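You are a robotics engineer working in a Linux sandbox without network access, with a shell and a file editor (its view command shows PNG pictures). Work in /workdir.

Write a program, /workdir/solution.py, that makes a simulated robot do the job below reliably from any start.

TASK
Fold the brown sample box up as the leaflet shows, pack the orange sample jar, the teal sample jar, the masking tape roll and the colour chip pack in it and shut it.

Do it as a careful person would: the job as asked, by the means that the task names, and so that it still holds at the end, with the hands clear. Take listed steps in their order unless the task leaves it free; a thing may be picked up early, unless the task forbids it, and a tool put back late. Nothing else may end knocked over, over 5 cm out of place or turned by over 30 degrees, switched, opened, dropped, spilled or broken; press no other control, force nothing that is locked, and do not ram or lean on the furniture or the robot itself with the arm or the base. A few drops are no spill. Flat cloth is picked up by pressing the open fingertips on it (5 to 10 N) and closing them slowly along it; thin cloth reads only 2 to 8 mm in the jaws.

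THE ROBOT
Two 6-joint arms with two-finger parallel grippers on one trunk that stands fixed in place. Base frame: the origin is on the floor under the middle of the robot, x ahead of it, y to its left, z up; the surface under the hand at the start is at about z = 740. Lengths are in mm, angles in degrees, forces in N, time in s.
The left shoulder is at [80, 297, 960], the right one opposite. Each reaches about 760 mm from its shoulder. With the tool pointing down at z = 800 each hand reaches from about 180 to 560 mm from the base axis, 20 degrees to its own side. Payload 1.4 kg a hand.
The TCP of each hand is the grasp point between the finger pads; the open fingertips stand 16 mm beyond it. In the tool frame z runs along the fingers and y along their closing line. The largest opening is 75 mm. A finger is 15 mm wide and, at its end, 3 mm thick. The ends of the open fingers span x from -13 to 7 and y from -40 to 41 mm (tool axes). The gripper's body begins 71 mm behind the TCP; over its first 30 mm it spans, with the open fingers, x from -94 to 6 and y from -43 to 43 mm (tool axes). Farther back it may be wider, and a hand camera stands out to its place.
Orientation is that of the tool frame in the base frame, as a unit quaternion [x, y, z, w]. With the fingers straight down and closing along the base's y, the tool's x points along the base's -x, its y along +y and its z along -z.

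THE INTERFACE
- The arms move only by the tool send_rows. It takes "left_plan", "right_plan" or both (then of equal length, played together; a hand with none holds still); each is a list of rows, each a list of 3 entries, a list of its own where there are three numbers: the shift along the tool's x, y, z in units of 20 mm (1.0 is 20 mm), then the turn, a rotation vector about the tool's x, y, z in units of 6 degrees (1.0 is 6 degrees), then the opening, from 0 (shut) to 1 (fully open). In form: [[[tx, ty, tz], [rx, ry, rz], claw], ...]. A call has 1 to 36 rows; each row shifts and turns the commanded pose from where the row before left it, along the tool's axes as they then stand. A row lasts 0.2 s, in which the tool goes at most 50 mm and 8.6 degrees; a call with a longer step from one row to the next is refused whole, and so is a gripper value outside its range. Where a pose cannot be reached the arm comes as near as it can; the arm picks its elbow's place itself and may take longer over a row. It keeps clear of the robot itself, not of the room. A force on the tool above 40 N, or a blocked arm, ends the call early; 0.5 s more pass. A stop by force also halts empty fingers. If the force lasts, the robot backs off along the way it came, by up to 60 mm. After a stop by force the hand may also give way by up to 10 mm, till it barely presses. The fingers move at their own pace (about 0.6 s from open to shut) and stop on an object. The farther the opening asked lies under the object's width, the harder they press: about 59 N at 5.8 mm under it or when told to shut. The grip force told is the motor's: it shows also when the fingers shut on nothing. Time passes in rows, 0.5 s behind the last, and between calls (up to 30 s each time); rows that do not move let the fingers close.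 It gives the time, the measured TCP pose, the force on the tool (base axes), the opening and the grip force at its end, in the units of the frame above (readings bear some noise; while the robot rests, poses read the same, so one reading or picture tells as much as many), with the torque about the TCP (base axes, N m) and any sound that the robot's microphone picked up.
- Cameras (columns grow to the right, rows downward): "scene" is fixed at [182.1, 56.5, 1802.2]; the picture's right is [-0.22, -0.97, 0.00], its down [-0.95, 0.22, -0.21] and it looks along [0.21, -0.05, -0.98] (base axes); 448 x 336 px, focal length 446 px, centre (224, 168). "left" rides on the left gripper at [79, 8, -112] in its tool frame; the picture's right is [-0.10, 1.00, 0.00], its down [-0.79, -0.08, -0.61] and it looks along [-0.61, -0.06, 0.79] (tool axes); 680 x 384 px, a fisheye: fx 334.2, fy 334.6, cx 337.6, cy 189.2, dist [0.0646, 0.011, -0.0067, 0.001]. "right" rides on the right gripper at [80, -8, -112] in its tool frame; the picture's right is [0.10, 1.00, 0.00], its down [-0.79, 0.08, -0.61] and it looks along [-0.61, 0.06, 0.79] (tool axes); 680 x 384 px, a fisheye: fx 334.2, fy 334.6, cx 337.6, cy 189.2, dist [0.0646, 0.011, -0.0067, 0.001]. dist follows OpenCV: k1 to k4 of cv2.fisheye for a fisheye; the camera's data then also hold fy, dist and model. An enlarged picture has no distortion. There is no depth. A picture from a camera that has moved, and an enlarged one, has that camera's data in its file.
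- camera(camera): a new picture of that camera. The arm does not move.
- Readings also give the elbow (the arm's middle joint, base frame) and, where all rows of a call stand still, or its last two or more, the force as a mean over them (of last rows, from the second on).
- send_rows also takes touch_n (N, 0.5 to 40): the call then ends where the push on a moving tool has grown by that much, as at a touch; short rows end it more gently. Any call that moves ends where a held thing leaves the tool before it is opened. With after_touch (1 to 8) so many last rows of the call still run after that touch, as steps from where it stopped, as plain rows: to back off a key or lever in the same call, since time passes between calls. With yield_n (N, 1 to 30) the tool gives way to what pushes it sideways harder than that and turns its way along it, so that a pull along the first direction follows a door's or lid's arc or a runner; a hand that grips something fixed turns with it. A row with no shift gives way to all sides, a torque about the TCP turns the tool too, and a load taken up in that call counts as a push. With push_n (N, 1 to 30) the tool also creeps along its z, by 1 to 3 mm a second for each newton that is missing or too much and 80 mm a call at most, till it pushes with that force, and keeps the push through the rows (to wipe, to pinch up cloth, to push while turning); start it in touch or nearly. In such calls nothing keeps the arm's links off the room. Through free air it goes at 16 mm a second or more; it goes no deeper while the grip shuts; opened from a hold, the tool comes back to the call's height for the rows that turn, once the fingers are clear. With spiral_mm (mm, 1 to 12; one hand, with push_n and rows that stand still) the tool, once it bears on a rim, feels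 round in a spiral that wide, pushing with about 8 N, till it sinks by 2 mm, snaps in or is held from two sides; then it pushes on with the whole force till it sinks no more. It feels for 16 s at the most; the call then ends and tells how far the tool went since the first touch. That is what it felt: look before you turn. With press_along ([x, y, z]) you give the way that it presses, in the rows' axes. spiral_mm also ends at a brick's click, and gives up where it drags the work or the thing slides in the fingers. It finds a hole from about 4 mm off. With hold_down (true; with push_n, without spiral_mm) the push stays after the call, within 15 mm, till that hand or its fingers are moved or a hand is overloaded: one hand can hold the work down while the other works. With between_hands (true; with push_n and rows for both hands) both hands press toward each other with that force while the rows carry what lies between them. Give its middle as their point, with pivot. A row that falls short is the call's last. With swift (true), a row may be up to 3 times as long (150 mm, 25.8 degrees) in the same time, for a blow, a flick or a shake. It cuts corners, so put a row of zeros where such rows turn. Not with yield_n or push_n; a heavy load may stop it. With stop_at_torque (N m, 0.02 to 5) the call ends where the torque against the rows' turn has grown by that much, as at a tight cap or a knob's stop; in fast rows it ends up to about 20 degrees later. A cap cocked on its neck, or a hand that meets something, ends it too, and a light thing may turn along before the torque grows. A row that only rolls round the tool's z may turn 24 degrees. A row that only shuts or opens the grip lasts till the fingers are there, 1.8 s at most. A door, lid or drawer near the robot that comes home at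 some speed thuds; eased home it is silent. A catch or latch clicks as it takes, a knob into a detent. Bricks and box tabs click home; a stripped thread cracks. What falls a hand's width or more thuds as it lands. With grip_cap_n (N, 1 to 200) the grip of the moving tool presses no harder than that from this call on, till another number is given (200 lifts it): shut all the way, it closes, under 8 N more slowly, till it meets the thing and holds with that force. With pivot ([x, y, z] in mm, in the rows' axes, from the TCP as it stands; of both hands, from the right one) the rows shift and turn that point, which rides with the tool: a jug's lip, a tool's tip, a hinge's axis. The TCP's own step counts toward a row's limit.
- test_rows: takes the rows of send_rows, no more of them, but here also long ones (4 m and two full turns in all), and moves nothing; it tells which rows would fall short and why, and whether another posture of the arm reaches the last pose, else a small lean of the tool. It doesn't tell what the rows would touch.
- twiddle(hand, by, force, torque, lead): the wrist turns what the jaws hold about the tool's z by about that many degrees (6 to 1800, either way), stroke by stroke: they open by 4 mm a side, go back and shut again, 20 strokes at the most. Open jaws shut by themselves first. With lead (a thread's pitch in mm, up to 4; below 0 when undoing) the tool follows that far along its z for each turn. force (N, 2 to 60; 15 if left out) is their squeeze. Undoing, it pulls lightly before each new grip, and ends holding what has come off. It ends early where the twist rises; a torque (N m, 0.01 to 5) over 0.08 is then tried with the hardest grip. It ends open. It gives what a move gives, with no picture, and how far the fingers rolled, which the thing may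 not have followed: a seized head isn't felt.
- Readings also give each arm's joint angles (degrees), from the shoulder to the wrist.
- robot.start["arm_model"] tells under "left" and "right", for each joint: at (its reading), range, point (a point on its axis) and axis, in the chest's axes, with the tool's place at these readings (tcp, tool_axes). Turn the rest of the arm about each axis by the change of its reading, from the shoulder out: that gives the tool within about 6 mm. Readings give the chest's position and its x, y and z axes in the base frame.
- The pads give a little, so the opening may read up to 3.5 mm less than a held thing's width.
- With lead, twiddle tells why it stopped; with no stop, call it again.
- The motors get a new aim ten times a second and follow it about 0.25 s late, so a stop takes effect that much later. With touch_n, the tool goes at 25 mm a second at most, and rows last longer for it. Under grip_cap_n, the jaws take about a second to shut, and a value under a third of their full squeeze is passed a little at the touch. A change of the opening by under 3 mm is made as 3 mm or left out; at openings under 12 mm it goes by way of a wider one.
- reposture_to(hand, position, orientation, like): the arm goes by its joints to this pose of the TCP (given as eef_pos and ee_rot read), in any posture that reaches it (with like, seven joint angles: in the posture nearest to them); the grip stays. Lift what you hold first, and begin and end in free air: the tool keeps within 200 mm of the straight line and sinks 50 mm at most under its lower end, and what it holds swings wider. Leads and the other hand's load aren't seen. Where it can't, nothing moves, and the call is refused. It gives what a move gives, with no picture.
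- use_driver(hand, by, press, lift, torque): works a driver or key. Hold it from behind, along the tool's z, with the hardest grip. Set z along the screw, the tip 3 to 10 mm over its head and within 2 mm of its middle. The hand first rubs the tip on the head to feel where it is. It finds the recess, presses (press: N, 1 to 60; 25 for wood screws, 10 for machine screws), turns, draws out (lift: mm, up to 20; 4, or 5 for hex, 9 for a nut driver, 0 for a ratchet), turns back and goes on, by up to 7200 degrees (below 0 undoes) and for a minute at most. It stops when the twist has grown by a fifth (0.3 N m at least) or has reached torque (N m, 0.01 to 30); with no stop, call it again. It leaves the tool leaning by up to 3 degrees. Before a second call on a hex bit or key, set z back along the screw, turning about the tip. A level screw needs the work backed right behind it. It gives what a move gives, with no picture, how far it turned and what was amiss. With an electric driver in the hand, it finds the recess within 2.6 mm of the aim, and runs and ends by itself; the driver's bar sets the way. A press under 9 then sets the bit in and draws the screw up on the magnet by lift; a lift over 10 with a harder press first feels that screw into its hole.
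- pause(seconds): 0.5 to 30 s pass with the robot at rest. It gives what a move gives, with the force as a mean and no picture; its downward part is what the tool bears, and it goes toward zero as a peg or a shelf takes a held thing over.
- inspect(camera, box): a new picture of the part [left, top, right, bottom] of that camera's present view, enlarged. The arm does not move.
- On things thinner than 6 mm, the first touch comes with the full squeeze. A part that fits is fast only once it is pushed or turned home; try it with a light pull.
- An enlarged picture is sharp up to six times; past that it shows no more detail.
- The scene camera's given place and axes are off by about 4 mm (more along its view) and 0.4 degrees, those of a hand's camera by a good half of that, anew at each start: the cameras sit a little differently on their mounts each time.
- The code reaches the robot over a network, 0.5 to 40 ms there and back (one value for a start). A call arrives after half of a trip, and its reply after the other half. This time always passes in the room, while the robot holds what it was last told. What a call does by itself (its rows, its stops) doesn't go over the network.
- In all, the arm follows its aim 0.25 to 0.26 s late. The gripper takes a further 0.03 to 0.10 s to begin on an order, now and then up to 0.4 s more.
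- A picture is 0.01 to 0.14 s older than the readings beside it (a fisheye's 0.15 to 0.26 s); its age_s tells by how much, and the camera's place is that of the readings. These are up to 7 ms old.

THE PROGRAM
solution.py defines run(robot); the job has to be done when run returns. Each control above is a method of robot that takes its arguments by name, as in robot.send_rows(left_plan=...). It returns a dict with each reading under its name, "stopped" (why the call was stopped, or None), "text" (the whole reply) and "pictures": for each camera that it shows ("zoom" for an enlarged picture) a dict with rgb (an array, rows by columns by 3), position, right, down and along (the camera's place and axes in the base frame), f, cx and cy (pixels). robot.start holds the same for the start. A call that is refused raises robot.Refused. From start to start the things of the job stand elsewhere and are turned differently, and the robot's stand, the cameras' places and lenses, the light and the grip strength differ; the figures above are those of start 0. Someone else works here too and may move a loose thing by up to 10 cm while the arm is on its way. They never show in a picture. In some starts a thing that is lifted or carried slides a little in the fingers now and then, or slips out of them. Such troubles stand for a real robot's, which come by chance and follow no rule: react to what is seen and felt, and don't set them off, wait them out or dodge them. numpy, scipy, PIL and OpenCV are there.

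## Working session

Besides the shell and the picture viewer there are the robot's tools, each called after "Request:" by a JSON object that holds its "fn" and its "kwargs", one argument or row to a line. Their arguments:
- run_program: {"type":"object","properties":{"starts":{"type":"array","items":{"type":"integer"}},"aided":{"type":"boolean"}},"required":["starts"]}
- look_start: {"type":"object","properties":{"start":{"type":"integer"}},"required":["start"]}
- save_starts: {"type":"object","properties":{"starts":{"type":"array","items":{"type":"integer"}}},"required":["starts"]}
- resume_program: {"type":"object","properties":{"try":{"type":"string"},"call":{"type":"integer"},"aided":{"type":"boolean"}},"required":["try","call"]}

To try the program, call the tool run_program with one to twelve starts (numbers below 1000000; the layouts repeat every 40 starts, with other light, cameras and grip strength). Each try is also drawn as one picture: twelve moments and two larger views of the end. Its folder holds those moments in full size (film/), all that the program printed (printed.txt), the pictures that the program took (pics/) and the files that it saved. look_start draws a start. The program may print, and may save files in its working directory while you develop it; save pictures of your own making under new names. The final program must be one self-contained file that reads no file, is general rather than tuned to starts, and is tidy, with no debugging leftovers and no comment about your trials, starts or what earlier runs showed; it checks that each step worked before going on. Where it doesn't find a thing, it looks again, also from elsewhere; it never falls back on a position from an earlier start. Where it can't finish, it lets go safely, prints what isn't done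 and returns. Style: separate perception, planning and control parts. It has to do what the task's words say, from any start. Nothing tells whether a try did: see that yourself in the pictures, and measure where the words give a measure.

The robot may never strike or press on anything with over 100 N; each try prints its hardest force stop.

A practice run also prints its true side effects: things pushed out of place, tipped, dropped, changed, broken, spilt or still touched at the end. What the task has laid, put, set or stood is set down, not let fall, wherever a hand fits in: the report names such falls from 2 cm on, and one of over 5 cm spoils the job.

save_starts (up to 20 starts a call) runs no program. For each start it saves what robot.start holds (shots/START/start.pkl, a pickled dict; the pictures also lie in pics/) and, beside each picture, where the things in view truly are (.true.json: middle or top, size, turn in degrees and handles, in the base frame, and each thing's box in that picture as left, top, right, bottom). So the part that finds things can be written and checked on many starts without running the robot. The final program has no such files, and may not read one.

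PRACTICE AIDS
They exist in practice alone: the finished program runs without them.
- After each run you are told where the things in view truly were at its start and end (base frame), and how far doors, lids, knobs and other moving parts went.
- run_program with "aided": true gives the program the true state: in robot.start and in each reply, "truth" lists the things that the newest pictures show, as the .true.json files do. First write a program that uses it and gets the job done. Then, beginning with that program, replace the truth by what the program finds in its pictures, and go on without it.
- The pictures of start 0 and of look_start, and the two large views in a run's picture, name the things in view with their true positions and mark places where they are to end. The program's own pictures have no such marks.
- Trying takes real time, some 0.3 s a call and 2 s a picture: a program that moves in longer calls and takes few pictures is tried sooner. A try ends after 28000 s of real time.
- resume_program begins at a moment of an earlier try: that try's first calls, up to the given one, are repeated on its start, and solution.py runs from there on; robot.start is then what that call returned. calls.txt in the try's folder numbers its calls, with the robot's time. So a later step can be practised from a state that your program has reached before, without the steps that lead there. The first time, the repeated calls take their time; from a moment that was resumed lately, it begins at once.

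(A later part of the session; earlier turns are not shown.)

```bash
cd /workdir && cat fin/f_job.py
```

```text
# ---------------------------------------------------------------- the job

ROUGH_TURNS = ((0, 0, 0), (55, 0, 20), (-55, 0, -20), (0, -25, 0), (0, 20, 0))
FINE_TURNS = ((0, 0, 35), (0, 0, -35), (90, 0, -30), (-90, 0, 30), (90, 15, 20), (-90, 15, -20), (20, -20, 0))


class Job:
    def __init__(self, robot):
        self.rig = Rig(robot)
        self.arms = self.rig.arms
        self.scene = View(robot.start['pictures']['scene'])
        self.box = self.table = None
        self.things = things_to_pack()

    # ------------------------------------------------------------ moving and looking

    def other(self, hand):
        return self.arms['left' if hand == 'right' else 'right']

    def go(self, hand, T, jaws=OPEN):
        """Takes a hand through free air to a pose; false if it was stopped on the way."""
        arm = self.arms[hand]
        self.rig.anchor(hand)
        try:
            self.rig.perform(hand, route(arm, self.box, T, None if arm.load else jaws))
        except Stopped:
            self.withdraw(hand)
            return False
        self.rig.anchor(hand)
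        return True

    def park(self, hand):
        if gap(self.arms[hand].goal.T, PARK[hand])[0] > 30:
            self.go(hand, PARK[hand])

    def withdraw(self, hand):
        """Stops pressing, lets go of the box and backs away."""
        arm = self.arms[hand]
        for aside in (0, 30, 30):
            T = arm.at
            with contextlib.suppress(Stopped):
                return self.rig.perform(hand, Move(T, lead=0, jaws=None if arm.load else min(arm.width + 20, OPEN)),
                                        Move(eased(hand, pose(30 * Z + aside * SIDE[hand] * Y) @ T @ pose(-40 * Z)), stride=15))
        raise Failure(f'the {hand} hand is caught')

    def rating(self, plan):
        return plan.rating(self.arms[plan.hand].calibration.offset)

    def best(self, plans):
        return max(plans, key=self.rating)

    def act(self, planner, *arguments):
        """Carries out the best of a planner's plans, after a last look from where it begins, and gives it if that worked."""
        for least in (0.55, 0.47, 0.42):
            plan = self.best(planner(self.box, *arguments))
            hand, arm = plan.hand, self.arms[plan.hand]
            if plan.room(arm.calibration.offset) < -2:
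                raise Failure(f'the {hand} arm cannot reach the box where it lies')
            if self.go(hand, plan.steps[0].T, plan.steps[0].jaws):
                fit = Sight(self.rig.look(hand)).refine(self.box, spread=MEASURED, radii=(12, 8, 5, 3, 2))
                if len(fit.found) < 20:
                    return self.carry_out(plan)
                if fit.share() > least:
                    plan.shift(fit.box.B @ inv(self.box.B))
                    return self.carry_out(plan)
            if self.other(hand).goal.wrench.any():
                break
            self.observe(hand)
        return None

    def carry_out(self, plan):
        try:
            self.rig.perform(plan.hand, *plan.moves)
        except Stopped:
            self.withdraw(plan.hand)
            return None
        self.box = self.box.changed(**plan.outcome)
        return plan

    def work(self, forecast, planner, *arguments):
        """Acts, after moving the box if it lies badly for that."""
        self.make_room(lambda box: [planner(box, *arguments)], forecast)
        return self.act(planner, *arguments)

    def observe(self, hand, *loose, **ranges):
        """Measures the box's place and its loose creases; after a picture that is unclear or surprises, also from elsewhere."""
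        arm, used, earlier, angles = self.arms[hand], [], [], {}
        loose = list(dict.fromkeys([*ranges, *loose]))
        way = lambda T: unit(apply(T, arm.calibration.mount[:3, 3]) - self.box.at(0, 0))
        for attempt in range(5):
            if attempt == 2 and not earlier and not self.other(hand).goal.wrench.any():
                self.overlook()
            looks = plan_looks(arm, self.box, self.other(hand), loose)
            looks = [T for T in looks if all(way(T) @ way(U) < cos(25) for U in used)] or looks[attempt:]
            if not looks:
                break
            used.append(looks[0])
            self.go(hand, looks[0])
            sight = Sight(self.rig.look(hand))
            fit = sight.locate(self.box, loose, ranges, earlier)
            if fit.firm:
                self.box = self.box.changed(box_pose(*fit.box.place))
                earlier.append((sight, fit.box.B))
                clear = {name: fit.box.angles[name] for name in loose if fit.spread(name) < 3 and fit.share(name) > 0.5}
                expected = (all(abs(fit.box.angles[name] - self.box.angles[name]) < 10 for name in ranges)
                            and all(name in clear for name in list(ranges)[:1]))
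                angles = clear if expected or len(earlier) > 1 else angles
                if expected or len(earlier) == 3 or all(name in angles for name in ranges):
                    break
        if not earlier:
            raise Failure('the box could not be made out')
        self.box = self.box.changed(swings=(), **angles)

    def overlook(self):
        """Finds the box anew with the scene camera."""
        for hand in SIDE:
            self.park(hand)
        brown, self.scene = self.scene.brown, self.rig.look('scene')
        self.scene.brown = brown
        sight = Sight(self.scene)
        self.box = sight.seek_place(sight.seek_place(self.box, 200, 50, 4), 15, 5, 1.5)

    def calibrate(self, hand, turns, doubt):
        """Looks at the flat blank with the wrist turned in several ways."""
        arm, views = self.arms[hand], []
        calibration = arm.calibration
        calibration.begin(self.box, doubt)
        for turn in turns:
            known = len(calibration.samples)
            for T in plan_looks(arm, self.box, self.other(hand), turns=[turn], heights=(100, 130) if known > 1 else (160,))[:1]:
                self.go(hand, T)
                views.append(self.rig.look(hand))
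                sight = Sight(views[-1])
                fit = sight.locate_flat(self.box, known < 2)
                if fit.share() < 0.6:
                    fit = sight.locate_flat(self.box, known >= 2)
                if fit.share() > 0.6:
                    if known > 2 and gap(fit.box.B, self.box.B)[0] > 20:
                        calibration.begin(fit.box, 20)
                    self.box = calibration.add(views[-1], fit)
                    arm.goal = Step(arm.at)
        for view in views:
            view.T = chain(hand, view.q + calibration.offset) @ calibration.mount
        return views

    def make_room(self, now, soon=lambda box: []):
        """Moves the box, if need be, to where the arms can do all that one forecast lists, and much of another."""
        turnable = max(self.box.angles['near'], self.box.angles['far']) > 60
        for _ in range(3):
            B = choose_place(self.box, self.table, now(self.box), soon(self.box), self.arms, turnable)
            if B is None:
                return
            self.release('left')
            self.release('right', park=False)
            if self.act(plan_carry if turnable else plan_drag, B):
                self.box = self.box.changed(B)
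            self.observe('right', 'near', 'far')

    def release(self, hand, park=True):
        arm = self.arms[hand]
        if arm.at[2, 3] < TABLE + 75 or arm.goal.wrench.any():
            self.withdraw(hand)
        if park:
            self.park(hand)

    def let_go(self):
        for hand in (*SIDE, *SIDE):
            with contextlib.suppress(Failure):
                self.release(hand)

    # ------------------------------------------------------------ the steps

    def survey(self):
        self.box = find_blank(self.scene)[0]
        self.park('left')
        views = self.calibrate('right', ROUGH_TURNS, 12)
        if len(self.arms['right'].calibration.samples) < 3:
            for hand in SIDE:
                self.park(hand)
            self.box = find_blank(self.rig.look('scene'))[0]
            views += self.calibrate('right', ROUGH_TURNS, 12)
        self.park('right')
        self.table = Table(views + [self.scene, self.rig.look('scene')])
        self.scene.brown = self.scene.card_colour(find_blank(self.scene)[0])
        self.make_room(forecast_walls, lambda box: [plan_crease(box, 'near')])
        self.calibrate('right', FINE_TURNS, 5)
        self.park('right')
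        self.calibrate('left', ROUGH_TURNS + FINE_TURNS[:4], 2)
        self.park('left')
        if min(len(arm.calibration.samples) for arm in self.arms.values()) < 4:
            raise Failure('the blank could not be made out')
        self.observe('right')

    def stand(self, forecast, name, least, held):
        """Folds a panel that lies on the table until it rests at an angle."""
        pinches = itertools.cycle(PINCHES)
        for _ in range(10):
            angle = self.box.angles[name]
            if angle >= least:
                return
            if angle < 12:
                self.work(forecast, plan_crease, name, next(pinches))
            elif angle < 45 or held < 135:
                self.work(forecast, plan_stand, name, held)
            elif self.work(forecast, plan_overfold, name, held):
                held, least = held + 6, least - 1.5
            self.observe('right', *branch(name), **{name: (-4, 112)})
        if self.box.angles[name] < least - 4:
            raise Failure(f'the {name} panel would not stay up')

    def fold_sides(self):
        for side in ('far', 'near'):
            self.stand(forecast_walls, side, 86, 148)

    def fold_ears(self):
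        self.stand(forecast_ears, 'inner', 12, 43)
        for ear in EARS:
            for held in (146, 146, 149, 152, None):
                self.observe('right', *branch(PANELS[ear][0]), **{ear: (-44, 120)})
                if self.box.angles[ear] >= (80 if held else 75):
                    break
                if not held:
                    raise Failure(f'the {ear} would not stay in')
                self.work(forecast_ears, plan_ear, ear, held)

    def pinned(self, planner, *arguments):
        """The left hand acts while the right one holds the box down."""
        self.park('right')
        self.observe('left')
        self.park('left')
        return self.act(plan_pin) and self.act(planner, *arguments)

    def press_home(self, held):
        """The right hand presses the doubled wall down. If the left one holds it, that lets it slide into the slots."""
        self.release('right', park=False)
        lock = self.act(plan_lock)
        if not lock:
            return
        with contextlib.suppress(Stopped):
            for index in range(1, 4):
                if held:
                    self.rig.perform('left', held.later[index])
                self.rig.perform('right', lock.later[index])
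                if held:
                    self.rig.perform('left', held.later[0])
                if self.rig.clicks >= 2:
                    break
                self.rig.perform('right', lock.later[0])
            self.rig.perform('right', lock.later[-1])

    def fold_front(self):
        """Raises the front wall, rolls it over the ears and presses it till both of its tabs have clicked."""
        for radius in (76, 68, 84, 72, 80, 64, 76):
            if self.box.angles['front'] < 38:
                self.make_room(lambda box: [plan_pin(box), plan_raise_front(box)], forecast_front)
                self.pinned(plan_raise_front, radius)
            elif self.box.angles['front'] < 80 or self.box.angles['inner'] < 150:
                self.make_room(forecast_front)
                held = self.pinned(plan_roll_over)
                if held:
                    self.press_home(held)
            else:
                self.make_room(lambda box: [plan_lock(box)])
                self.press_home(None)
            self.release('right', park=False)
            self.release('left')
            if self.rig.clicks >= 2:
                self.box = self.box.changed(**DOUBLED)
                return self.observe('right')
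            self.observe('right', *EARS[:2], front=(0, 68), inner=(0, 136))
        raise Failure('the front wall did not lock')

    def fold_wings(self):
        for wing in ('far wing', 'near wing'):
            self.stand(forecast_wings, wing, 85, 149)

    def fold_flap(self):
        self.stand(forecast_wings, 'flap', 48, 100)

    def raise_lid(self):
        for _ in range(3):
            self.make_room(forecast_lid)
            self.park('right')
            self.observe('left')
            if self.act(plan_hold) and self.arms['left'].width > 4:
                self.observe('right', 'lid', 'flap', 'back')
                for _ in range(2):
                    if self.box.angles['back'] < 28:
                        self.act(plan_lift_lid)
                        self.observe('right', 'lid', 'flap', back=(0, 70))
                if self.box.angles['back'] > 20:
                    self.act(plan_push_lid)
            self.release('left')
            self.observe('right', 'flap', back=(0, 80), lid=(-5, 30))
            if self.box.angles['back'] + self.box.angles['lid'] > 45:
                return
        raise Failure('the back wall would not stay up')

    def notice(self, hand, things, middle, reach):
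        """Takes a picture from where a hand is, notes where it shows things, and gives those."""
        view, seen = self.rig.look(hand), []
        for thing in things:
            merit, T = seek_thing(view, thing, self.box, middle, reach)
            if merit > 0.55:
                thing.T = T
                seen.append(thing)
        return seen

    def find(self, thing):
        """Looks for a thing where it was last, on the tray, in the box, and where the scene camera suggests."""
        tray = np.r_[self.table.tray.mean(0), TABLE]
        places = [tray, self.box.at(0, 0)] if thing.T is None else [thing.T[:3, 3], tray, self.box.at(0, 0)]
        for yaw in (0, 70, -70):
            for place in places:
                poses = ((hand, look_pose(arm, self.box, place, (yaw, 0, 0), (150, 100, 200))) for hand, arm in self.arms.items())
                for hand, T in itertools.islice(((hand, T) for hand, T in poses if T is not None), 1):
                    self.park(self.other(hand).hand)
                    self.go(hand, T)
                    if thing in self.notice(hand, [each for each in self.things if each is thing or each.T is None], place, 160):
                        return
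            self.overlook()
            places = [seek_thing(self.scene, thing, self.box, (tray + self.box.at(0, 0)) / 2, 330)[1][:3, 3], *places[:3]]
        raise Failure(f'the {thing.name} was not found')

    def grips(self, thing):
        """The best plan to pick a thing up for each hand and pitch."""
        others = [other for other in self.things if other is not thing]
        return {(hand, pitch): self.best(plan_pick(self.box, hand, thing, pitch, others)) for hand in SIDE for pitch in PITCHES}

    def forecast_packing(self, box, things):
        for thing in things:
            ratings = {grip: self.rating(plan) for grip, plan in self.grips(thing).items()}
            yield [plan for (hand, pitch), rating in ratings.items() if rating >= min(3, max(ratings.values()))
                   for plan in plan_place(box, hand, thing, pitch, ())]

    def transfer(self, thing):
        """Picks a thing up, unless it is no longer where it was seen, and sets it down in the box."""
        others, grips, seen = [other for other in self.things if other is not thing], self.grips(thing), thing.T
        placing = lambda hand, pitch: self.best(plan_place(self.box, hand, thing, pitch, others))
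        hand, pitch = max(grips, key=lambda grip: min(self.rating(grips[grip]), self.rating(placing(*grip))))
        arm, plan = self.arms[hand], grips[hand, pitch]
        self.park(self.other(hand).hand)
        if not (self.go(hand, plan.steps[0].T, plan.steps[0].jaws) and self.notice(hand, [thing], seen[:3, 3], 50)):
            return
        if max(gap(seen, thing.T)) > 20:
            return
        plan.shift(thing.T @ inv(seen))
        if not self.carry_out(plan) or arm.width < EMPTY:
            return
        arm.load = thing
        try:
            for _ in range(3):
                if arm.load:
                    self.act(plan_place, hand, thing, pitch, others)
        except Dropped:
            pass
        finally:
            if arm.load:
                self.go(hand, plan.steps[0].T)
                self.rig.perform(hand, *set_down(thing, plan.steps[1].T)[1:])
        thing.T = pose([*apply(arm.at, TIP * Z)[:2], TABLE + CARD])
        return self.notice(hand, [thing], thing.T[:3, 3], 60)

    def pack(self):
        for thing in self.things:
            if thing.T is None:
                self.find(thing)
        for index, thing in enumerate(self.things):
            for _ in range(6):
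                if thing.lies_in(self.box):
                    break
                self.make_room(lambda box: self.forecast_packing(box, self.things[index:]))
                if not self.transfer(thing):
                    self.find(thing)
            if not thing.lies_in(self.box):
                raise Failure(f'the {thing.name} could not be put in the box')
        self.park('left')

    def watch_wedge(self):
        """Gives the left fingertips' place in the box's frame, as that hand's camera shows it."""
        fit = Sight(self.rig.look('left')).locate(self.box, ['lid', 'flap'], {'lid': (50, 86), 'flap': (40, 115)})
        if fit.share() < 0.4:
            raise Stopped('the tuck flap could not be made out')
        self.box = fit.box
        return apply(inv(fit.box.B) @ self.arms['left'].at, TIP * Z)

    def tuck_flap(self):
        """With the lid held ajar, the left hand bends the tuck flap in and comes down on top of the front wall."""
        frame, aim, force = self.box, np.array([125, 66.0]), 0
        self.rig.perform('left', Move(wedge(frame, 143, 70)))
        for _ in range(10):
            self.rig.perform('left', Move(wedge(frame, *aim, force), stride=6))
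            _, v, z = self.watch_wedge()
            if v < 78.5:
                return self.rig.perform('left', Move(wedge(frame, aim[0], aim[1] + 55 - z, force + 1, 4), lead=0))
            ahead = np.clip(v - 88, min(v - 76, 12), 22) * (z > 60 or v > 112)
            aim += [-ahead, 64 - z]
            force = np.interp(v - ahead, (76, 105), (4, 0))
        raise Stopped('the tuck flap would not go in')

    def close_lid(self, left, right):
        """The left hand is the box's backstop and the flap's guide while the right one folds the lid down."""
        arm, (dip, press, leave, reopen) = self.arms['left'], right.later
        self.box, v = left.box.changed(back=90, lid=90 - AJAR), left.box.B[:3, 1]
        stop = arm.goal
        self.rig.perform('left', Move(stop.T, lead=0), Move(pose(35 * v + 10 * Z) @ stop.T))
        try:
            self.tuck_flap()
        except Stopped:
            self.rig.perform('left', Move(wedge(left.box, 143, 70), Step(pose(35 * v + 10 * Z) @ stop.T, stop.jaws), stop, stride=12))
            return self.rig.perform('right', reopen)
        self.rig.perform('right', dip)
        T = arm.at
        self.rig.perform('left', Move(pose(8 * v + 8 * Z) @ T, pose(25 * v + 50 * Z) @ T, stride=6))
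        self.rig.perform('right', press, leave)

    def shut(self):
        for _ in range(4):
            self.make_room(forecast_closing)
            self.park('right')
            left = self.act(plan_backstop)
            right = left and self.act(plan_lower_lid)
            if right:
                with contextlib.suppress(Stopped):
                    self.close_lid(left, right)
            self.box = self.box.changed(swings=LID_SWINGS, **SHUT)
            self.let_go()
            self.observe('right', 'flap', back=(30, 94), lid=(0, 100))
            if self.box.is_shut():
                return
        raise Failure('the lid would not stay shut')

    def steps(self):
        return [(self.survey, 'finding the blank'), (self.fold_sides, 'folding the sides up'),
                (self.fold_ears, 'folding the ears in'), (self.fold_front, 'locking the front wall'),
                (self.fold_wings, 'folding the wings'), (self.fold_flap, 'folding the tuck flap'),
                (self.raise_lid, 'raising the back wall'), (self.pack, 'packing the things'), (self.shut, 'shutting the lid')]

    def attempt(self, step):
        """Does a step; if it fails, lets go and takes it up once more from what the pictures then show."""
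        try:
            step()
        except Failure:
            self.let_go()
            if self.table:
                self.observe('right', *(name for name in HINGES if name != 'top'))
            step()


def run(robot):
    job = Job(robot)
    steps = job.steps()
    for index, (step, _) in enumerate(steps):
        try:
            job.attempt(step)
        except Failure as failure:
            print(f'Stopped because {failure}. Not done: ' + ', '.join(name for _, name in steps[index:]) + '.')
            break
    job.let_go()
```

```bash
cd /workdir && cat fin/e_planning.py
```

```text
# ---------------------------------------------------------------- planning: the hand's way through the room

PARK = {'left': pose([270, 450, 1000], rot(Y, -15) @ DOWN), 'right': pose([250, -520, 1020], rot(Y, -15) @ DOWN)}


def outward(hand, point):
    """Level direction from an arm's shoulder to a point."""
    return unit([point[0] - 60, point[1] - 300 * SIDE[hand], 0])


def leant(hand, T, lean):
    """The pose with its fingers pointing farther away from the shoulder, their tips kept."""
    tip = apply(T, [0, 0, TIP])
    return about(tip, np.cross(outward(hand, tip), Z), lean) @ T


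def eased(hand, T):
    """The pose, leant as far as reaching it takes."""
    return next((leant(hand, T, lean) for lean in range(0, 50, 2) if solve_arm(hand, leant(hand, T, lean))[1] > 2), T)


def route(arm, box, T, jaws):
    """A move through free air to a pose, high enough to pass the box."""
    hand, A = arm.hand, arm.goal.T
    for clear in (90, 140, 190, 240, 290):
        up, over = (eased(hand, pose([*P[:2, 3], max(P[2, 3], TABLE + TIP + clear)], P[:3, :3])) for P in (A, T))
        first, last = joints(hand, up), joints(hand, over)
        across = []
        for s in np.linspace(0, 1, int(abs(last - first).max() / 8) + 3)[1:]:
            across.append(chain(hand, (1 - s) * first + s * last))
            across[-1][2, 3] = max(across[-1][2, 3], (1 - s) * up[2, 3] + s * over[2, 3])
        if box.clearance(np.array([hand_points(P, OPEN) for P in across])) > 12:
            break
    steps = [Step(up, dwell=int(up[2, 3] > A[2, 3] + 5))] + [Step(P, jaws) for P in across]
    steps[-1].dwell = 1
    return Move(*steps, Step(eased(hand, T), dwell=1), stride=35, turn=8)


class Plan:
    """Moves of one hand that begin in free air, and some kept for later.

    `touches` are the panels that it is meant to meet, `outcome` the angles at which it should leave creases.
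    """

    def __init__(self, hand, box, moves, touches=(), cost=0.0, outcome=(), things=(), later=()):
        self.hand, self.moves, self.later, self.cost = hand, moves, later, cost
        self.steps = [step for move in (*moves, *later) for step in move.steps]
        self.poses = np.array([step.T for step in self.steps])
        self.box, self.touches, self.outcome, self.things = box, touches, dict(outcome), things

    def swept(self):
        """Points on the hand all along the moves."""
        points, width = [], OPEN
        for move in self.moves:
            for step in move.steps:
                width = width if step.jaws is None else step.jaws
                points.append(hand_points(step.T, width))
            width = width if move.jaws is None else move.jaws
        return np.concatenate(points)

    def shortfall(self):
        """How much nearer than is safe the hand comes to other panels and things."""
        return max(0, 3 - self.box.clearance(self.swept, self.touches), *(3 - thing.clearance(self.swept) for thing in self.things))

    def footprint(self):
        """Points round the part of the table that the hand comes down to."""
        low = np.r_[self.swept[self.swept[:, 2] < TABLE + 15], [self.box.at(0, 0)]]
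        return low[np.unique([np.argmax(low @ [cos(way), sin(way), 0]) for way in range(0, 360, 45)])]

    def shift(self, D):
        self.box = self.box.changed(D @ self.box.B)
        for step in self.steps:
            step.T = D @ step.T

    def room(self, offset, shifts=np.eye(4)):
        """Room that the arm has along the plan, also if the box stood shifted. Where it presses, it aims well beyond."""
        aims = self.poses.copy()
        for aim, step, q in zip(aims, self.steps, joints(self.hand, self.poses)):
            if np.linalg.norm(step.wrench[:3]) > 6:
                aim[:] = step.T @ inv(chain(self.hand, q)) @ chain(self.hand, q - offset + 1.15 * give(self.hand, q, step.wrench))
        shifts = shifts[..., None, :, :]
        return np.minimum(room(self.hand, shifts @ self.poses, offset), (body_clearance(shifts @ aims) - 8) / 2).min(-1)

    def rating(self, offset, shifts=np.eye(4)):
        free = self.room(offset, shifts)
        return np.where(free > 0, np.minimum(free, 12), 3 * free - 20) - self.cost - 2 * self.shortfall


def look_pose(arm, box, target, turn, heights):
    """A pose in which a hand's camera sees a point between the fingers, or None if there is none with that turn."""
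    hand, mount, (yaw, pitch, roll) = arm.hand, arm.calibration.mount, turn
    for height, lean in itertools.product(heights, (0, 12, 24, 36, -12)):
        R = rot(Z, bearing(*outward(hand, target)[:2])) @ rot(Y, -lean) @ rot(Z, yaw) @ DOWN @ rot(X, roll) @ rot(Y, pitch)
        ray, eye = R @ [-sin(27), 0, cos(27)], R @ (mount[:3, 3] - TIP * Z)
        T = tip_pose(target - eye + ray * (TABLE + height + eye[2] - target[2]) / min(ray[2], -0.3), R)
        if arm.room(T) > 6 and (T @ mount)[0, 3] > PLATFORM and box.clearance(hand_points(T, OPEN)) > 25:
            return T
    return None


def plan_looks(arm, box, other, loose=(), turns=None, heights=(100, 160, 220)):
    """Poses from which a hand's camera measures the box well, best first."""
    hand, view, prior = arm.hand, copy.copy(arm.view), foreknowledge(loose, ADRIFT if turns else LEVEL)
    poses = box.poses()
    middle = lambda name: apply(poses[name], [*np.mean(PANELS[name][3], 0), 0])
    targets = [middle(name) for name in ('base', 'back', loose[0] if loose else 'front')]
    weights = np.array([1, 1, 1, 3, 3, 3] + [0.5 * (name in loose) for name in HINGES])
    found = []
    for target, turn in itertools.product(targets, turns or itertools.product((-90, -45, 0, 45, 90), (-20, 0, 22), (0,))):
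        T = look_pose(arm, box, target, turn, heights)
        if T is None or gap(T, other.goal.T)[0] < 260:
            continue
        view.T = T @ arm.calibration.mount
        J = Marks(view, box, every=3).jacobian()
        doubt = np.sqrt(weights @ np.diag(np.linalg.inv(2 * J.T @ J + prior)))
        found.append((doubt + 0.001 * abs(joints(hand, T) - joints(hand, arm.goal.T)).max(), T))
    return [T for _, T in sorted(found, key=lambda entry: entry[0])]


def rate_places(box, table, tasks, arms, shifts):
    """How well the arms could do all of some tasks, each a list of plans, if the box were shifted in given ways."""
    rating = np.full(len(shifts), 12.0)
    for plans in tasks:
        low = moved(plans[0].footprint(), shifts)
        pressed = moved(np.array([box.at(0, 0)] + [step.presses for step in plans[0].steps if step.presses is not None]), shifts)
        trespass = np.max([table.edge + 20 - pressed[..., 0].min(1), 12 - abs(low[..., 0].min(1) - table.edge),
                           table.trespass(low)], 0).clip(0)
        rating = np.minimum(rating, np.max([plan.rating(arms[plan.hand].calibration.offset, shifts) for plan in plans], 0) - trespass / 2)
    return rating


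def choose_place(box, table, now, soon, arms, turnable):
    """A better place for the box if the tasks to be done now call for one, with an eye to those that come soon."""
    def trespass(shifts):
        corners = box.corners()
        low = corners[corners[:, 2] < TABLE + 45]
        return np.max([table.edge + 3 - moved(corners[:4], shifts)[..., 0].min(1), table.right + 10 - moved(corners, shifts)[..., 1].min(1),
                       table.trespass(moved(np.r_[low, (low + np.roll(low, 1, 0)) / 2], shifts))], 0).clip(0)

    now, stay = [list(plans) for plans in now], np.eye(4)[None]
    present = (rate_places(box, table, now, arms, stay) - trespass(stay) / 2)[0]
    if present > 7:
        return None
    turns = np.arange(-30, 31, 5) if turnable else box.place[2:]
    places = np.array(list(itertools.product(np.arange(300, 540, 10), np.arange(-340, -40, 10), turns)))
    shifts = np.array([box_pose(*place) for place in places]) @ inv(box.B)
    outside = trespass(shifts)
    places, shifts, outside = (column[outside < outside.min() + 10] for column in (places, shifts, outside))
    rating = rate_places(box, table, now, arms, shifts) - outside / 2
    outlook = rate_places(box, table, [list(plans) for plans in soon], arms, shifts).clip(-30, 9)
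    best = np.argmax(rating + 0.3 * outlook - abs(places - box.place) @ [0.01, 0.01, 0.03])
    return box_pose(*places[best]) if rating[best] > present + 3 else None


def plan_drag(box, B):
    """Both fingertips press on the base and slide the box over the table; that cannot turn it."""
    shift, press = B[:3, 3] - box.B[:3, 3], 14
    slide = 0.62 * press * shift / (np.linalg.norm(shift) + 3)
    for spot, yaw, lean in itertools.product(((0, 0), (-25, -25), (-25, 25)), (0, 90, 180, -90), (0, 20)):
        point = box.at(*spot, CARD / 2)
        R = box.B[:3, :3] @ rot(Z, yaw) @ DOWN
        R = max((R @ rot(Y, way * lean) for way in (1, -1)), key=lambda R: R[:, 2] @ outward('right', point))
        first, last = tip_pose(point, R), tip_pose(point + shift, R)
        pushed = lambda T, force, dwell=0: Step(T, None, force - press * Z, apply(T, TIP * Z), dwell=dwell)
        yield Plan('right', box, [
            Move(Step(pose(65 * Z) @ first, 60)),
            Move(pose(4 * Z) @ first, settle=2),
            Move(pushed(first, 0), lead=0),
            Move(pushed(first, slide), pushed(last, slide, 2), stride=12),
            Move(pushed(last, 0), last, pose(65 * Z) @ last)], ['base'], cost=lean / 5)


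def grasp_pose(box, name, point, camera, lean=0):
    """Hand that comes down the face of a standing panel to take it between the pads."""
    P = box.poses()[name]
    normal = P[:3, 2]
    return tip_pose(apply(P, [*point, 0]), axes(-Z + normal * normal[2], camera * np.cross(Z, normal)) @ rot(Y, lean))


def plan_carry(box, B):
    """Takes a standing side between the pads and slides and turns the box by it."""
    for (side, su), v, camera, lean in itertools.product((('near', -1), ('far', 1)), (0, -30), (1, -1), (0, 15, -15)):
        if box.angles[side] > 60:
            T = grasp_pose(box, side, (su * 124, v), camera, lean)
            way = [blend(box.B, B, s) @ inv(box.B) @ T for s in (0.25, 0.5, 0.75, 1)]
            yield Plan('right', box, [
                Move(Step(T @ pose(-45 * Z), 36)), Move(T, settle=2, jaws=0),
                Move(*way, stride=12, turn=3, settle=2, jaws=36), Move(way[-1] @ pose(-45 * Z))],
                branch(side), abs(lean) / 5 + abs(v) / 30)


# ---------------------------------------------------------------- planning: folds

class Section:
    """Finger poses in a cut across a level crease: a runs inward from it, roll leans the hand inward."""

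    def __init__(self, box, name, along, camera, pitch=0):
        self.c, self.k = box.crease(name, along)
        self.n = np.cross(self.k, Z)
        _, point, axis, outline = PANELS[name]
        self.length = ((np.array(outline) - point) @ np.cross(Z, axis)[:2]).max()
        self.R = rot(self.n, pitch) @ axes(-Z, camera * self.k)
        self.inner = np.sign(self.R[:, 1] @ self.n)

    def spot(self, a, z=0.0):
        return self.c + a * self.n + (CARD / 2 + z) * Z

    def hand(self, tip, roll, width):
        """The pose with the inner fingertip at a point; for the outer one, give a negative width."""
        return tip_pose(tip, rot(self.k, roll) @ self.R, self.inner * width / 2)

    def stand(self, a, roll, width, z=0.0):
        return self.hand(self.spot(a, z), roll, width)

    def on_panel(self, angle, radius, off=0.0):
        return self.c + rot(self.k, angle) @ (off * Z - radius * self.n)

    def edge(self, angle):
        return self.length * cos(angle), self.length * sin(angle)


def sections(box, name):
    """The cuts at which the right hand may take a panel, each with its cost."""
    along = -238 if 'wing' in name else 0 if name in ('near', 'far') else -15
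    for camera, pitch in itertools.product((1, -1), (0, 10, -10)):
        yield Section(box, name, along, camera, pitch), abs(pitch) / 2


def pinch(cut, angle, roll, press, push, moment):
    """One fingertip sits in the crease, the other takes the panel's edge, and the hand rolls inward."""
    lean, flat = -2.8, angle < 8
    reach, height = cut.edge(angle)
    wide, width = min(OPEN, reach + 15), cut.edge(angle - lean)[0] - 4.5
    at = cut.spot(-10 if angle < 4 else 3)
    jaws = lambda r: width - 3.2 * flat * (int(r > 5) + int(r > 22))
    return width, [
        Move(Step(cut.stand(9, lean, wide, height + 22), wide)),
        Move(cut.stand(9, lean, wide, 3), stride=12, settle=1.5),
        Move(Step(cut.stand(9, lean, wide), None, -19 * Z, at, dwell=1), lead=0, gauged=True),
        Move(Step(cut.stand(-1, lean, width + 2), None, -19 * Z + 0.6 * push * cut.n, at), lead=0, jaws=width, jerky=True),
        Move(*(Step(cut.stand(-2.5, r, width + 2), jaws(r), -press * Z + push * cut.n, cut.spot(-2.5), cut.k * moment * min(1, r / 23))
               for r in np.linspace(0, roll, 7)[1:]), turn=4, lead=0.7)]


PINCHES = ((21, 7), (21, 10), (18, 4), (24, 7))


def plan_crease(box, name, forces=PINCHES[0]):
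    """Gives a flat panel its first bend, with given forces downward and inward."""
    for (cut, cost), roll in itertools.product(sections(box, name), (41, 35)):
        width, moves = pinch(cut, box.angles[name], roll, *forces, 350)
        moves[-1].wait = 4
        moves.append(Move(Step(cut.stand(-2.5, 0.7 * roll, width + 16), width + 16, -5 * Z, cut.spot(-2.5), dwell=2),
                          cut.stand(5.5, 0.5 * roll, width + 24, 12), Step(cut.stand(7, 0, OPEN, 50), OPEN), turn=4))
        yield Plan('right', box, moves, branch(name) + lineage(name)[1:2], cost + (41 - roll), {name: rest_angle(roll + 2)})


def sprung_back(box, name, held):
    """The angles after a panel was held over; far over, a side's ears are bent back by the blank."""
    return {name: rest_angle(held) - 2, **{ear: min(box.angles[ear], 135 - held) for ear in branch(name) if ear in EARS}}


def plan_stand(box, name, held):
    """Closes a pinch on a bent panel into a clamp, and holds it over toward an angle."""
    angle, moment = box.angles[name], 300
    for (cut, cost), last in itertools.product(sections(box, name), {held - 90, min(held - 90, 42), min(held - 90, 28)}):
        roll = min(25, last)
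        width, moves = pinch(cut, angle, roll, 16, 3, moment)
        depth = cut.edge(angle + 2.5)[1]
        steps = [Step(cut.stand(-2.5, roll, width + 2), width, -4 * Z, cut.spot(-2.5), cut.k * moment)]
        for w in (35, 22, 12, 3):
            turned = roll + bearing(w, depth) + np.degrees(np.arcsin(CARD / np.hypot(w, depth)))
            radius = cut.length - np.sqrt(w * w + depth * depth - CARD ** 2)
            steps.append(Step(cut.hand(cut.on_panel(turned, radius, CARD / 2), roll, w), 0, -3 * Z, cut.c, cut.k * moment))
        steps[-1].dwell = 3
        clamp = lambda r, out=0: cut.hand(cut.on_panel(90 + r, radius + out), r, 0)
        rest = max(rest_angle(90 + last) - 90, -8)
        moves += [Move(*steps, stride=30),
< truncated lines 283-291 >
...tanding panel over toward it."""
    press = 24
    for (cut, cost), roll in itertools.product(sections(box, name), (41, 36, 30)):
        a = min(58, cut.length + 8, 70 - cut.edge(box.angles[name])[0])
        pin, radius = cut.spot(a), a * sin(roll) / sin(135 - roll)

        def touch(angle):
            d = cut.on_panel(angle, radius, 1) - pin
            return bearing(-d @ cut.n, d[2]), np.linalg.norm(d)

        def rolled(w):
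            """No farther than keeps the outer fingertip on the panel."""
            return min(roll, np.degrees(np.arccos((a * a + w * w - (cut.length - 7) ** 2) / (2 * a * w))))

        last = touch(135)[1] - 3
        moves = [
            Move(Step(cut.stand(a, 3, OPEN, cut.length + 8), OPEN)),
            Move(cut.stand(a, 3, OPEN, 3), stride=15, settle=1.5),
            Move(Step(cut.stand(a, 3, OPEN), None, -press * Z, pin), lead=0),
            Move(*(Step(cut.stand(a, r, OPEN), None, -press * Z + 7 * r / roll * cut.n, pin, cut.k * 4 * r)
                   for r in np.linspace(3, rolled(OPEN), 4)[1:]), turn=4, lead=0.7),
            Move(*(Step(cut.stand(a, rolled(w), w - 2), w, -press * Z + 9 * cut.n, pin, cut.k * 150)
                   for w in np.linspace(OPEN, last, int((OPEN - last) / 3.5) + 1)[1:]))]
        for r, w in (touch(angle) for angle in np.linspace(135, held, 3)[1:]):
            moves.append(Move(Step(cut.stand(a, r, w), w - 3, -(press + 4) * Z + 9 * cut.n, cut.spot(radius + 5), dwell=2), turn=2))
        moves[-1].wait = 10
        moves.append(Move(*(Step(cut.stand(a, r, w), w, -press * Z, pin) for r, w in ((roll, last + 4), (30, 52), (25, 62), (18, OPEN))),
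                          Step(cut.stand(a, 5, OPEN), OPEN, -10 * Z, pin), cut.stand(a, 3, OPEN, 5), cut.stand(a, 3, OPEN, 70)))
        yield Plan('right', box, moves, branch(name) + lineage(name)[1:2], cost + (41 - roll) / 2, sprung_back(box, name, held))


def plan_ear(box, name, held):
    """Clamps an ear from above and twists it round its crease, then sets its side upright again."""
    side, start, press = PANELS[name][0], box.angles[name], 7
    su, sv = np.sign(np.mean(PANELS[name][3], 0))
    c, k = box.crease(name)
    middle = box.at(su * 85, sv * 30)
    for camera, lean, ahead in itertools.product((1, -1), (0, 12, -12), (0, 10, 20)):
        T = grasp_pose(box, name, (su * 124, sv * 120), camera, lean)
        if T[:3, 0] @ (T[:3, 3] - c) > 0:
            T = grasp_pose(box, name, (su * 124, sv * 130), camera, lean)
        turned = lambda angle, tilt=min(box.angles[side], 87): box.carried(name, T, **{name: angle, side: tilt})
        first, rest = start + ahead, rest_angle(held)
        yield Plan('right', box, [
            Move(Step(turned(first, box.angles[side]) @ pose([0, 0, -40]), 36 + ahead)),
            Move(turned(first, box.angles[side]), settle=1, jaws=0),
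            Move(*(Step(turned(a), 0, -press * Z, middle, k * 90 * (a > first)) for a in np.linspace(first, held, 18)),
                 turn=8, wait=10),
            Move(*(Step(turned(a), 0, -press * Z * (a > rest + 5), middle) for a in np.linspace(held, rest, 6)[1:]), turn=8),
            Move(Step(turned(rest, 95), 0, -5 * Z, dwell=2), jaws=36),
            Move(turned(rest, 92) @ pose([0, 0, -45]))], [name, side], abs(lean) / 4 + ahead / 8, {name: rest - 2})


def plan_pin(box):
    """The shut right hand presses the base to the table."""
    spot = box.at(-20, -58, CARD / 2)
    for lean in (0, 12):
        R = box.B[:3, :3] @ rot(X, 10) @ rot(Y, -lean) @ DOWN
        yield Plan('right', box, [
            Move(Step(tip_pose(spot + 65 * Z, R), 0)),
            Move(tip_pose(spot + 3 * Z, R), settle=1.5),
            Move(Step(tip_pose(spot, R), 0, -25 * Z, spot), lead=0)], ['base'], lean / 4)


def plan_raise_front(box, least=76):
    """The left hand's lower finger slips under the tongue and swings it up about the front crease, in to a least radius."""
    for pitch in (10, 0, 20):
        cut = Section(box, 'front', 0, -1, pitch)

        def under(a, z, inward=0, up=0):
            return Step(cut.hand(cut.spot(a, z), -45, -54), 54, inward * cut.n + up * Z, cut.spot(a, z))

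        def arc(angle, force=4.5):
            radius = np.interp(angle, (5, 35), (96, least))
            return under(-radius * cos(angle), radius * sin(angle), force * sin(angle) + cos(angle), force * cos(angle))

        yield Plan('left', box, [
            Move(under(-122, 40)),
            Move(under(-122, 3), settle=1.5),
            Move(under(-97, 3, 1), stride=10),
            Move(*map(arc, (8, 16, 25, 35, 45, 55, 65, 75, 85, 95, 103)), stride=12, wait=8),
            Move(arc(85, 0), arc(70, 0), arc(55, 0), under(-95, 85), under(-115, 95), stride=15)],
            branch('front'), abs(pitch - 10) / 5, {'front': 50})


DOUBLED = {'front': 90, 'inner': 180, 'near': 90, 'far': 90, **dict.fromkeys(EARS[:2], 90)}


def astride(box, pitch, a, z, roll, width, inward=0, down=0):
    """A step of the left hand over the near end of the front wall, given by its inner fingertip."""
    cut = Section(box, 'front', 53 * sin(pitch) / cos(pitch) - 80, -1, pitch)
    return Step(cut.hand(cut.spot(a, z), roll, width), width, inward * cut.n - down * Z, cut.spot(a, z))


def plan_roll_over(box):
    """The outer finger stands the front wall up while the inner one rolls its top and the inner wall over the ears.

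    The hand ends on the base with the doubled wall between its pads. Its later moves loosen and renew that hold.
    """
    for pitch in (33, 28):
        at = functools.partial(astride, box, pitch)
        loosen, *holds = (Move(at(3.4 + width / 2, 8, 0, width, 0, 4), lead=0, wait=1) for width in (13.5, 9.2, 8.2, 10.2))
        yield Plan('left', box, [
            Move(at(-90, 120, -45, 56)), Move(at(-75, 68, -45, 56), settle=2),
            Move(at(-45, 68, -45, 56, 1), at(-5, 72, -45, 56, 2), at(35, 72, -45, 56, 3), stride=10),
            Move(at(34, 53, -30, 42, 3, 2), at(27, 40, -15, 30, 2, 2), at(20, 28, 0, 22, 1, 1), stride=8, turn=4),
            Move(at(11.5, 22, 0, 13, 0, 3), lead=0), Move(at(8, 22, 0, 9.2, 0, 5), lead=0, wait=1),
            Move(at(15, 22, 0, 18, 0, 8), lead=0), Move(at(15, 20, 0, 18, 0, 12), lead=0),
            loosen, holds[0]], branch('front') + ['base', 'near', *EARS[:2]], (33 - pitch) / 2, DOUBLED, later=[loosen, *holds])


def plan_lock(box):
    """The shut right hand comes round the left one onto the far end of the doubled wall.

    Its later moves press ever harder, and the last one takes it back the way it came.
    """
    ridge = box.at(76, 83, 56)
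    for roll, pitch in itertools.product((6, 14, 22), (0, 8, 14)):
        R = box.B[:3, :3] @ rot(X, roll) @ rot(Y, -pitch) @ rot(Z, -90) @ DOWN
        T, aside = tip_pose(ridge, R), tip_pose(box.at(85, -45, 100), R)
        ease, *presses = (Move(Step(T, 0, -force * Z, ridge), lead=0) for force in (10, 32, 35, 37))
        yield Plan('right', box, [Move(Step(aside, 0)), Move(pose(35 * Z) @ T), Move(pose(4 * Z) @ T, settle=1), ease],
                   branch('front') + ['far', *EARS[:2]], abs(roll - 14) / 8 + pitch / 4, later=[ease, *presses, Move(T, pose(35 * Z) @ T, aside)])


# ---------------------------------------------------------------- planning: the lid

AJAR = 27
SHUT = {'back': 89, 'lid': 92, 'flap': 87}
LID_SWINGS = [{'back': back, 'lid': lid, 'flap': 60} for back, lid in ((45, 10), (50, 30), (50, 50), (65, 55), (75, 65), (85, 75))]


def plan_hold(box):
    """The left hand clamps the front wall and keeps the box on the table."""
    for along, pitch in ((-52, 33), (-58, 27), (-40, 38)):
        cut = Section(box, 'front', along, -1, pitch)
        T = cut.hand(cut.spot(3.4, 25), 0, 0)
        yield Plan('left', box, [Move(Step(T @ pose(-45 * Z), 40)), Move(T, settle=1.5, jaws=0),
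                                 Move(Step(T, 0, -8 * Z), lead=0)], branch('front') + list(EARS[:2]), abs(pitch - 33) / 3)


def plan_lift_lid(box):
    """Takes the tuck flap between the pads and swings the lid and the back wall up by it."""
    for camera, lean, top in itertools.product((1, -1), (0, 10, -10, 20, -20), (84, 76, 68)):
        T = grasp_pose(box, 'flap', (-10, -326), camera, lean)
        swung = lambda angle: box.carried('flap', T, back=angle)
        rest = rest_angle(top) - 5
        yield Plan('right', box, [
            Move(Step(T @ pose(-40 * Z), 36)), Move(T, settle=1.5, jaws=0),
            Move(*map(swung, np.linspace(box.angles['back'], top, 12)[1:]), wait=10),
            Move(*map(swung, np.linspace(top, rest, 5)[1:]), jaws=36), Move(swung(rest) @ pose(-40 * Z))],
            branch('back'), abs(lean) / 10 + (84 - top) / 3, {'back': rest})


def plan_push_lid(box):
    """The shut right hand pushes the lid from behind, till the back wall stands against the ears."""
    def behind(total, radius=135, force=0, off=0):
        P = box.changed(back=min(total, 90), lid=max(total - 90, 0)).poses()['lid']
        tip, tilt = apply(P, [0, -139.3 - radius, -3.5 - off]), np.interp(total, (70, 90, 110, 130), (55, 50, 40, 30))
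        return Step(tip_pose(tip, box.B[:3, :3] @ rot(X, tilt) @ rot(Y, -pitch) @ DOWN), 0, force * P[:3, 2], tip)

    start = box.angles['back'] + box.angles['lid']
    for pitch in (20, 10, 30):
        yield Plan('right', box, [
            Move(behind(start - 3, 215, off=12)),
            Move(behind(start - 3, 175, off=4), behind(start), stride=15),
            Move(*(behind(total, force=2) for total in np.linspace(start, 106, 7)[1:]), stride=15, wait=10),
            Move(*map(behind, (90, 70, 52)), behind(48, 215, off=12), stride=15)],
            branch('back'), abs(pitch - 20) / 5, {'back': 48})


def plan_backstop(box):
    """The left hand's lower fingertip stands on the table and its upper one keeps the box from sliding."""
    for pitch in (20, 10, 30):
        cut = Section(box, 'front', 0, -1, pitch)
        foot = cut.spot(-50, -CARD)
        T = cut.hand(foot, -45, -60)
        yield Plan('left', box, [
            Move(Step(pose(40 * Z - 25 * cut.n) @ T, 60)), Move(pose(3 * Z) @ T, stride=12, settle=1.5),
            Move(Step(T, 60, -14 * Z, foot), lead=0)], branch('front'), abs(pitch - 20) / 5)


def corner(box, pitch, opening, push=1.0, back=0):
    """The open right hand astride the lid's crease: its upper tip on the lid, its lower one behind the back wall."""
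    P, v = box.changed(back=90, lid=90 - opening).poses()['lid'], box.B[:3, 1]
    upper = apply(P, [0, -139.3 - 62, -CARD / 2])
    across = upper - box.at(0, -88.5, 40)
    R = (box.B[:3, :3] @ rot(X, min(bearing(across @ v, across[2]), 58))
         @ rot(Y, -pitch - np.interp(opening, (20, 70), (0, 10))) @ DOWN)
    return Step(tip_pose(upper - back * v, R, np.sign(R[:, 1] @ v) * (OPEN / 2 + 1)), OPEN, 6.1 * push * P[:3, 2], upper)


def plan_lower_lid(box):
    """Folds the lid down till the tuck flap hangs over the front wall.

    Its later moves dip the flap into the box, press the lid home and leave it, or else open it again.
    """
    behind = -86.6 - apply(inv(box.B) @ box.poses()['lid'], [[0, -139.3, 0], [0, -235, 0]])[:, 1].min()
    away = pose(30 * Z - 15 * box.B[:3, 1])
    for pitch in (10, 20, 0):
        at = functools.partial(corner, box, pitch)
        low = at(90, 0, behind + 8)
        yield Plan('right', box, [
            Move(Step(low.T @ pose(-80 * Z), OPEN)), Move(low, stride=15),
            Move(*map(at, (90, 75, 60, 47, 36)), at(AJAR, 0.6), stride=10, settle=2)],
            branch('back') + ['near', 'far', *EARS], abs(pitch - 10) / 5, later=[
                Move(at(18), at(10, 1.3), stride=5), Move(at(5, 1.3), at(0, 1.5), stride=5, wait=10),
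                Move(at(0, 0), away @ at(0).T, away @ away @ away @ at(0).T, stride=6),
                Move(*(at(opening, 0.5) for opening in (36, 47, 60, 75)), at(90, 0), at(90, 0, 60), stride=10)])


def wedge(box, v, z, inward=0, down=0):
    """The shut left hand with its inner face upright before the tuck flap."""
    tip = box.at(0, v, z)
    return Step(Section(box, 'front', 0, -1, 20).hand(tip, -20, 0), 0, -inward * box.B[:3, 1] - down * Z, tip)


def plan_wedge(box):
    yield Plan('left', box, [Move(wedge(box, 125, 66)), Move(wedge(box, 76, 60, 4))], list(PANELS))


# ---------------------------------------------------------------- planning: packing

PITCHES = (0, 20, 26, 32, -10)
GENTLE = 12


def grip_cost(hand, pitch):
    return max(pitch / 15, -pitch / 7) + 2 * (hand == 'right')


def grip_pose(thing, pitch):
    """The hand round a thing, closing across its width."""
    R = rot(Y, -pitch) @ DOWN
    return thing.T @ pose(13 * Z - R @ [-3, 0, TIP - 8], R)


def plan_pick(box, hand, thing, pitch, others):
    for turn in range(0, 360, 20 if thing.round else 180):
        T = grip_pose(thing.placed(thing.T @ pose(R=rot(Z, turn))), pitch)
        yield Plan(hand, box, [Move(Step(pose(60 * Z) @ T, thing.width + 22)), Move(T, stride=15, settle=1.5, jaws=0, grip=GENTLE),
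                               Move(Step(pose(60 * Z) @ T, thing.width), stride=15)], ['base'], grip_cost(hand, pitch), things=others)


def set_down(thing, T):
    release = thing.width + 12
    return [Move(pose(75 * Z) @ T), Move(pose(3 * Z) @ T, stride=15, settle=1.5),
            Move(Step(T, None, -1.5 * Z), lead=0, jaws=release, grip=GENTLE), Move(Step(T, release), pose(75 * Z) @ T, stride=15)]


def plan_place(box, hand, thing, pitch, others):
    for turn in range(0, 360, 20):
        T = grip_pose(thing.placed(box.B @ pose([*thing.spot, CARD / 2], rot(Z, turn))), pitch)
        yield Plan(hand, box, set_down(thing, T), ['base'], grip_cost(hand, pitch), things=others)


# ---------------------------------------------------------------- planning: what the arms will have to reach

def forecast_walls(box):
    up = box.changed(near=89, far=89)
    if box.angles['far'] < 60:
        return [plan_crease(box, 'far'), plan_stand(box.changed(far=18), 'far', 148)]
    return [plan_overfold(up.changed(near=78), 'near', 148), plan_crease(up, 'inner'), *forecast_ears(up)]


def forecast_ears(box):
    return [plan_raise_front(box), *(plan_ear(box, ear, 146) for ear in EARS if box.angles[ear] < 80)]


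def forecast_front(box):
    return [plan_pin(box), plan_roll_over(box.changed(front=50)), plan_lock(box.changed(**DOUBLED))]


def forecast_wings(box):
    up = box.changed(**{'near wing': 88, 'far wing': 88})
    tasks = [plan_crease(up, 'flap'), plan_stand(up.changed(flap=18), 'flap', 100)]
    if box.angles['far wing'] < 80:
        tasks.append(plan_stand(box.changed(**{'far wing': 18}), 'far wing', 149))
    if box.angles['near wing'] < 80:
        tasks += [plan_crease(box, 'near wing'), plan_overfold(up.changed(**{'near wing': 78}), 'near wing', 149)]
    return tasks


def forecast_lid(box):
    return [plan_hold(box), plan_lift_lid(box), plan_push_lid(box.changed(back=35))]


def forecast_closing(box):
    return [plan_backstop(box), plan_lower_lid(box), plan_wedge(box)]
```

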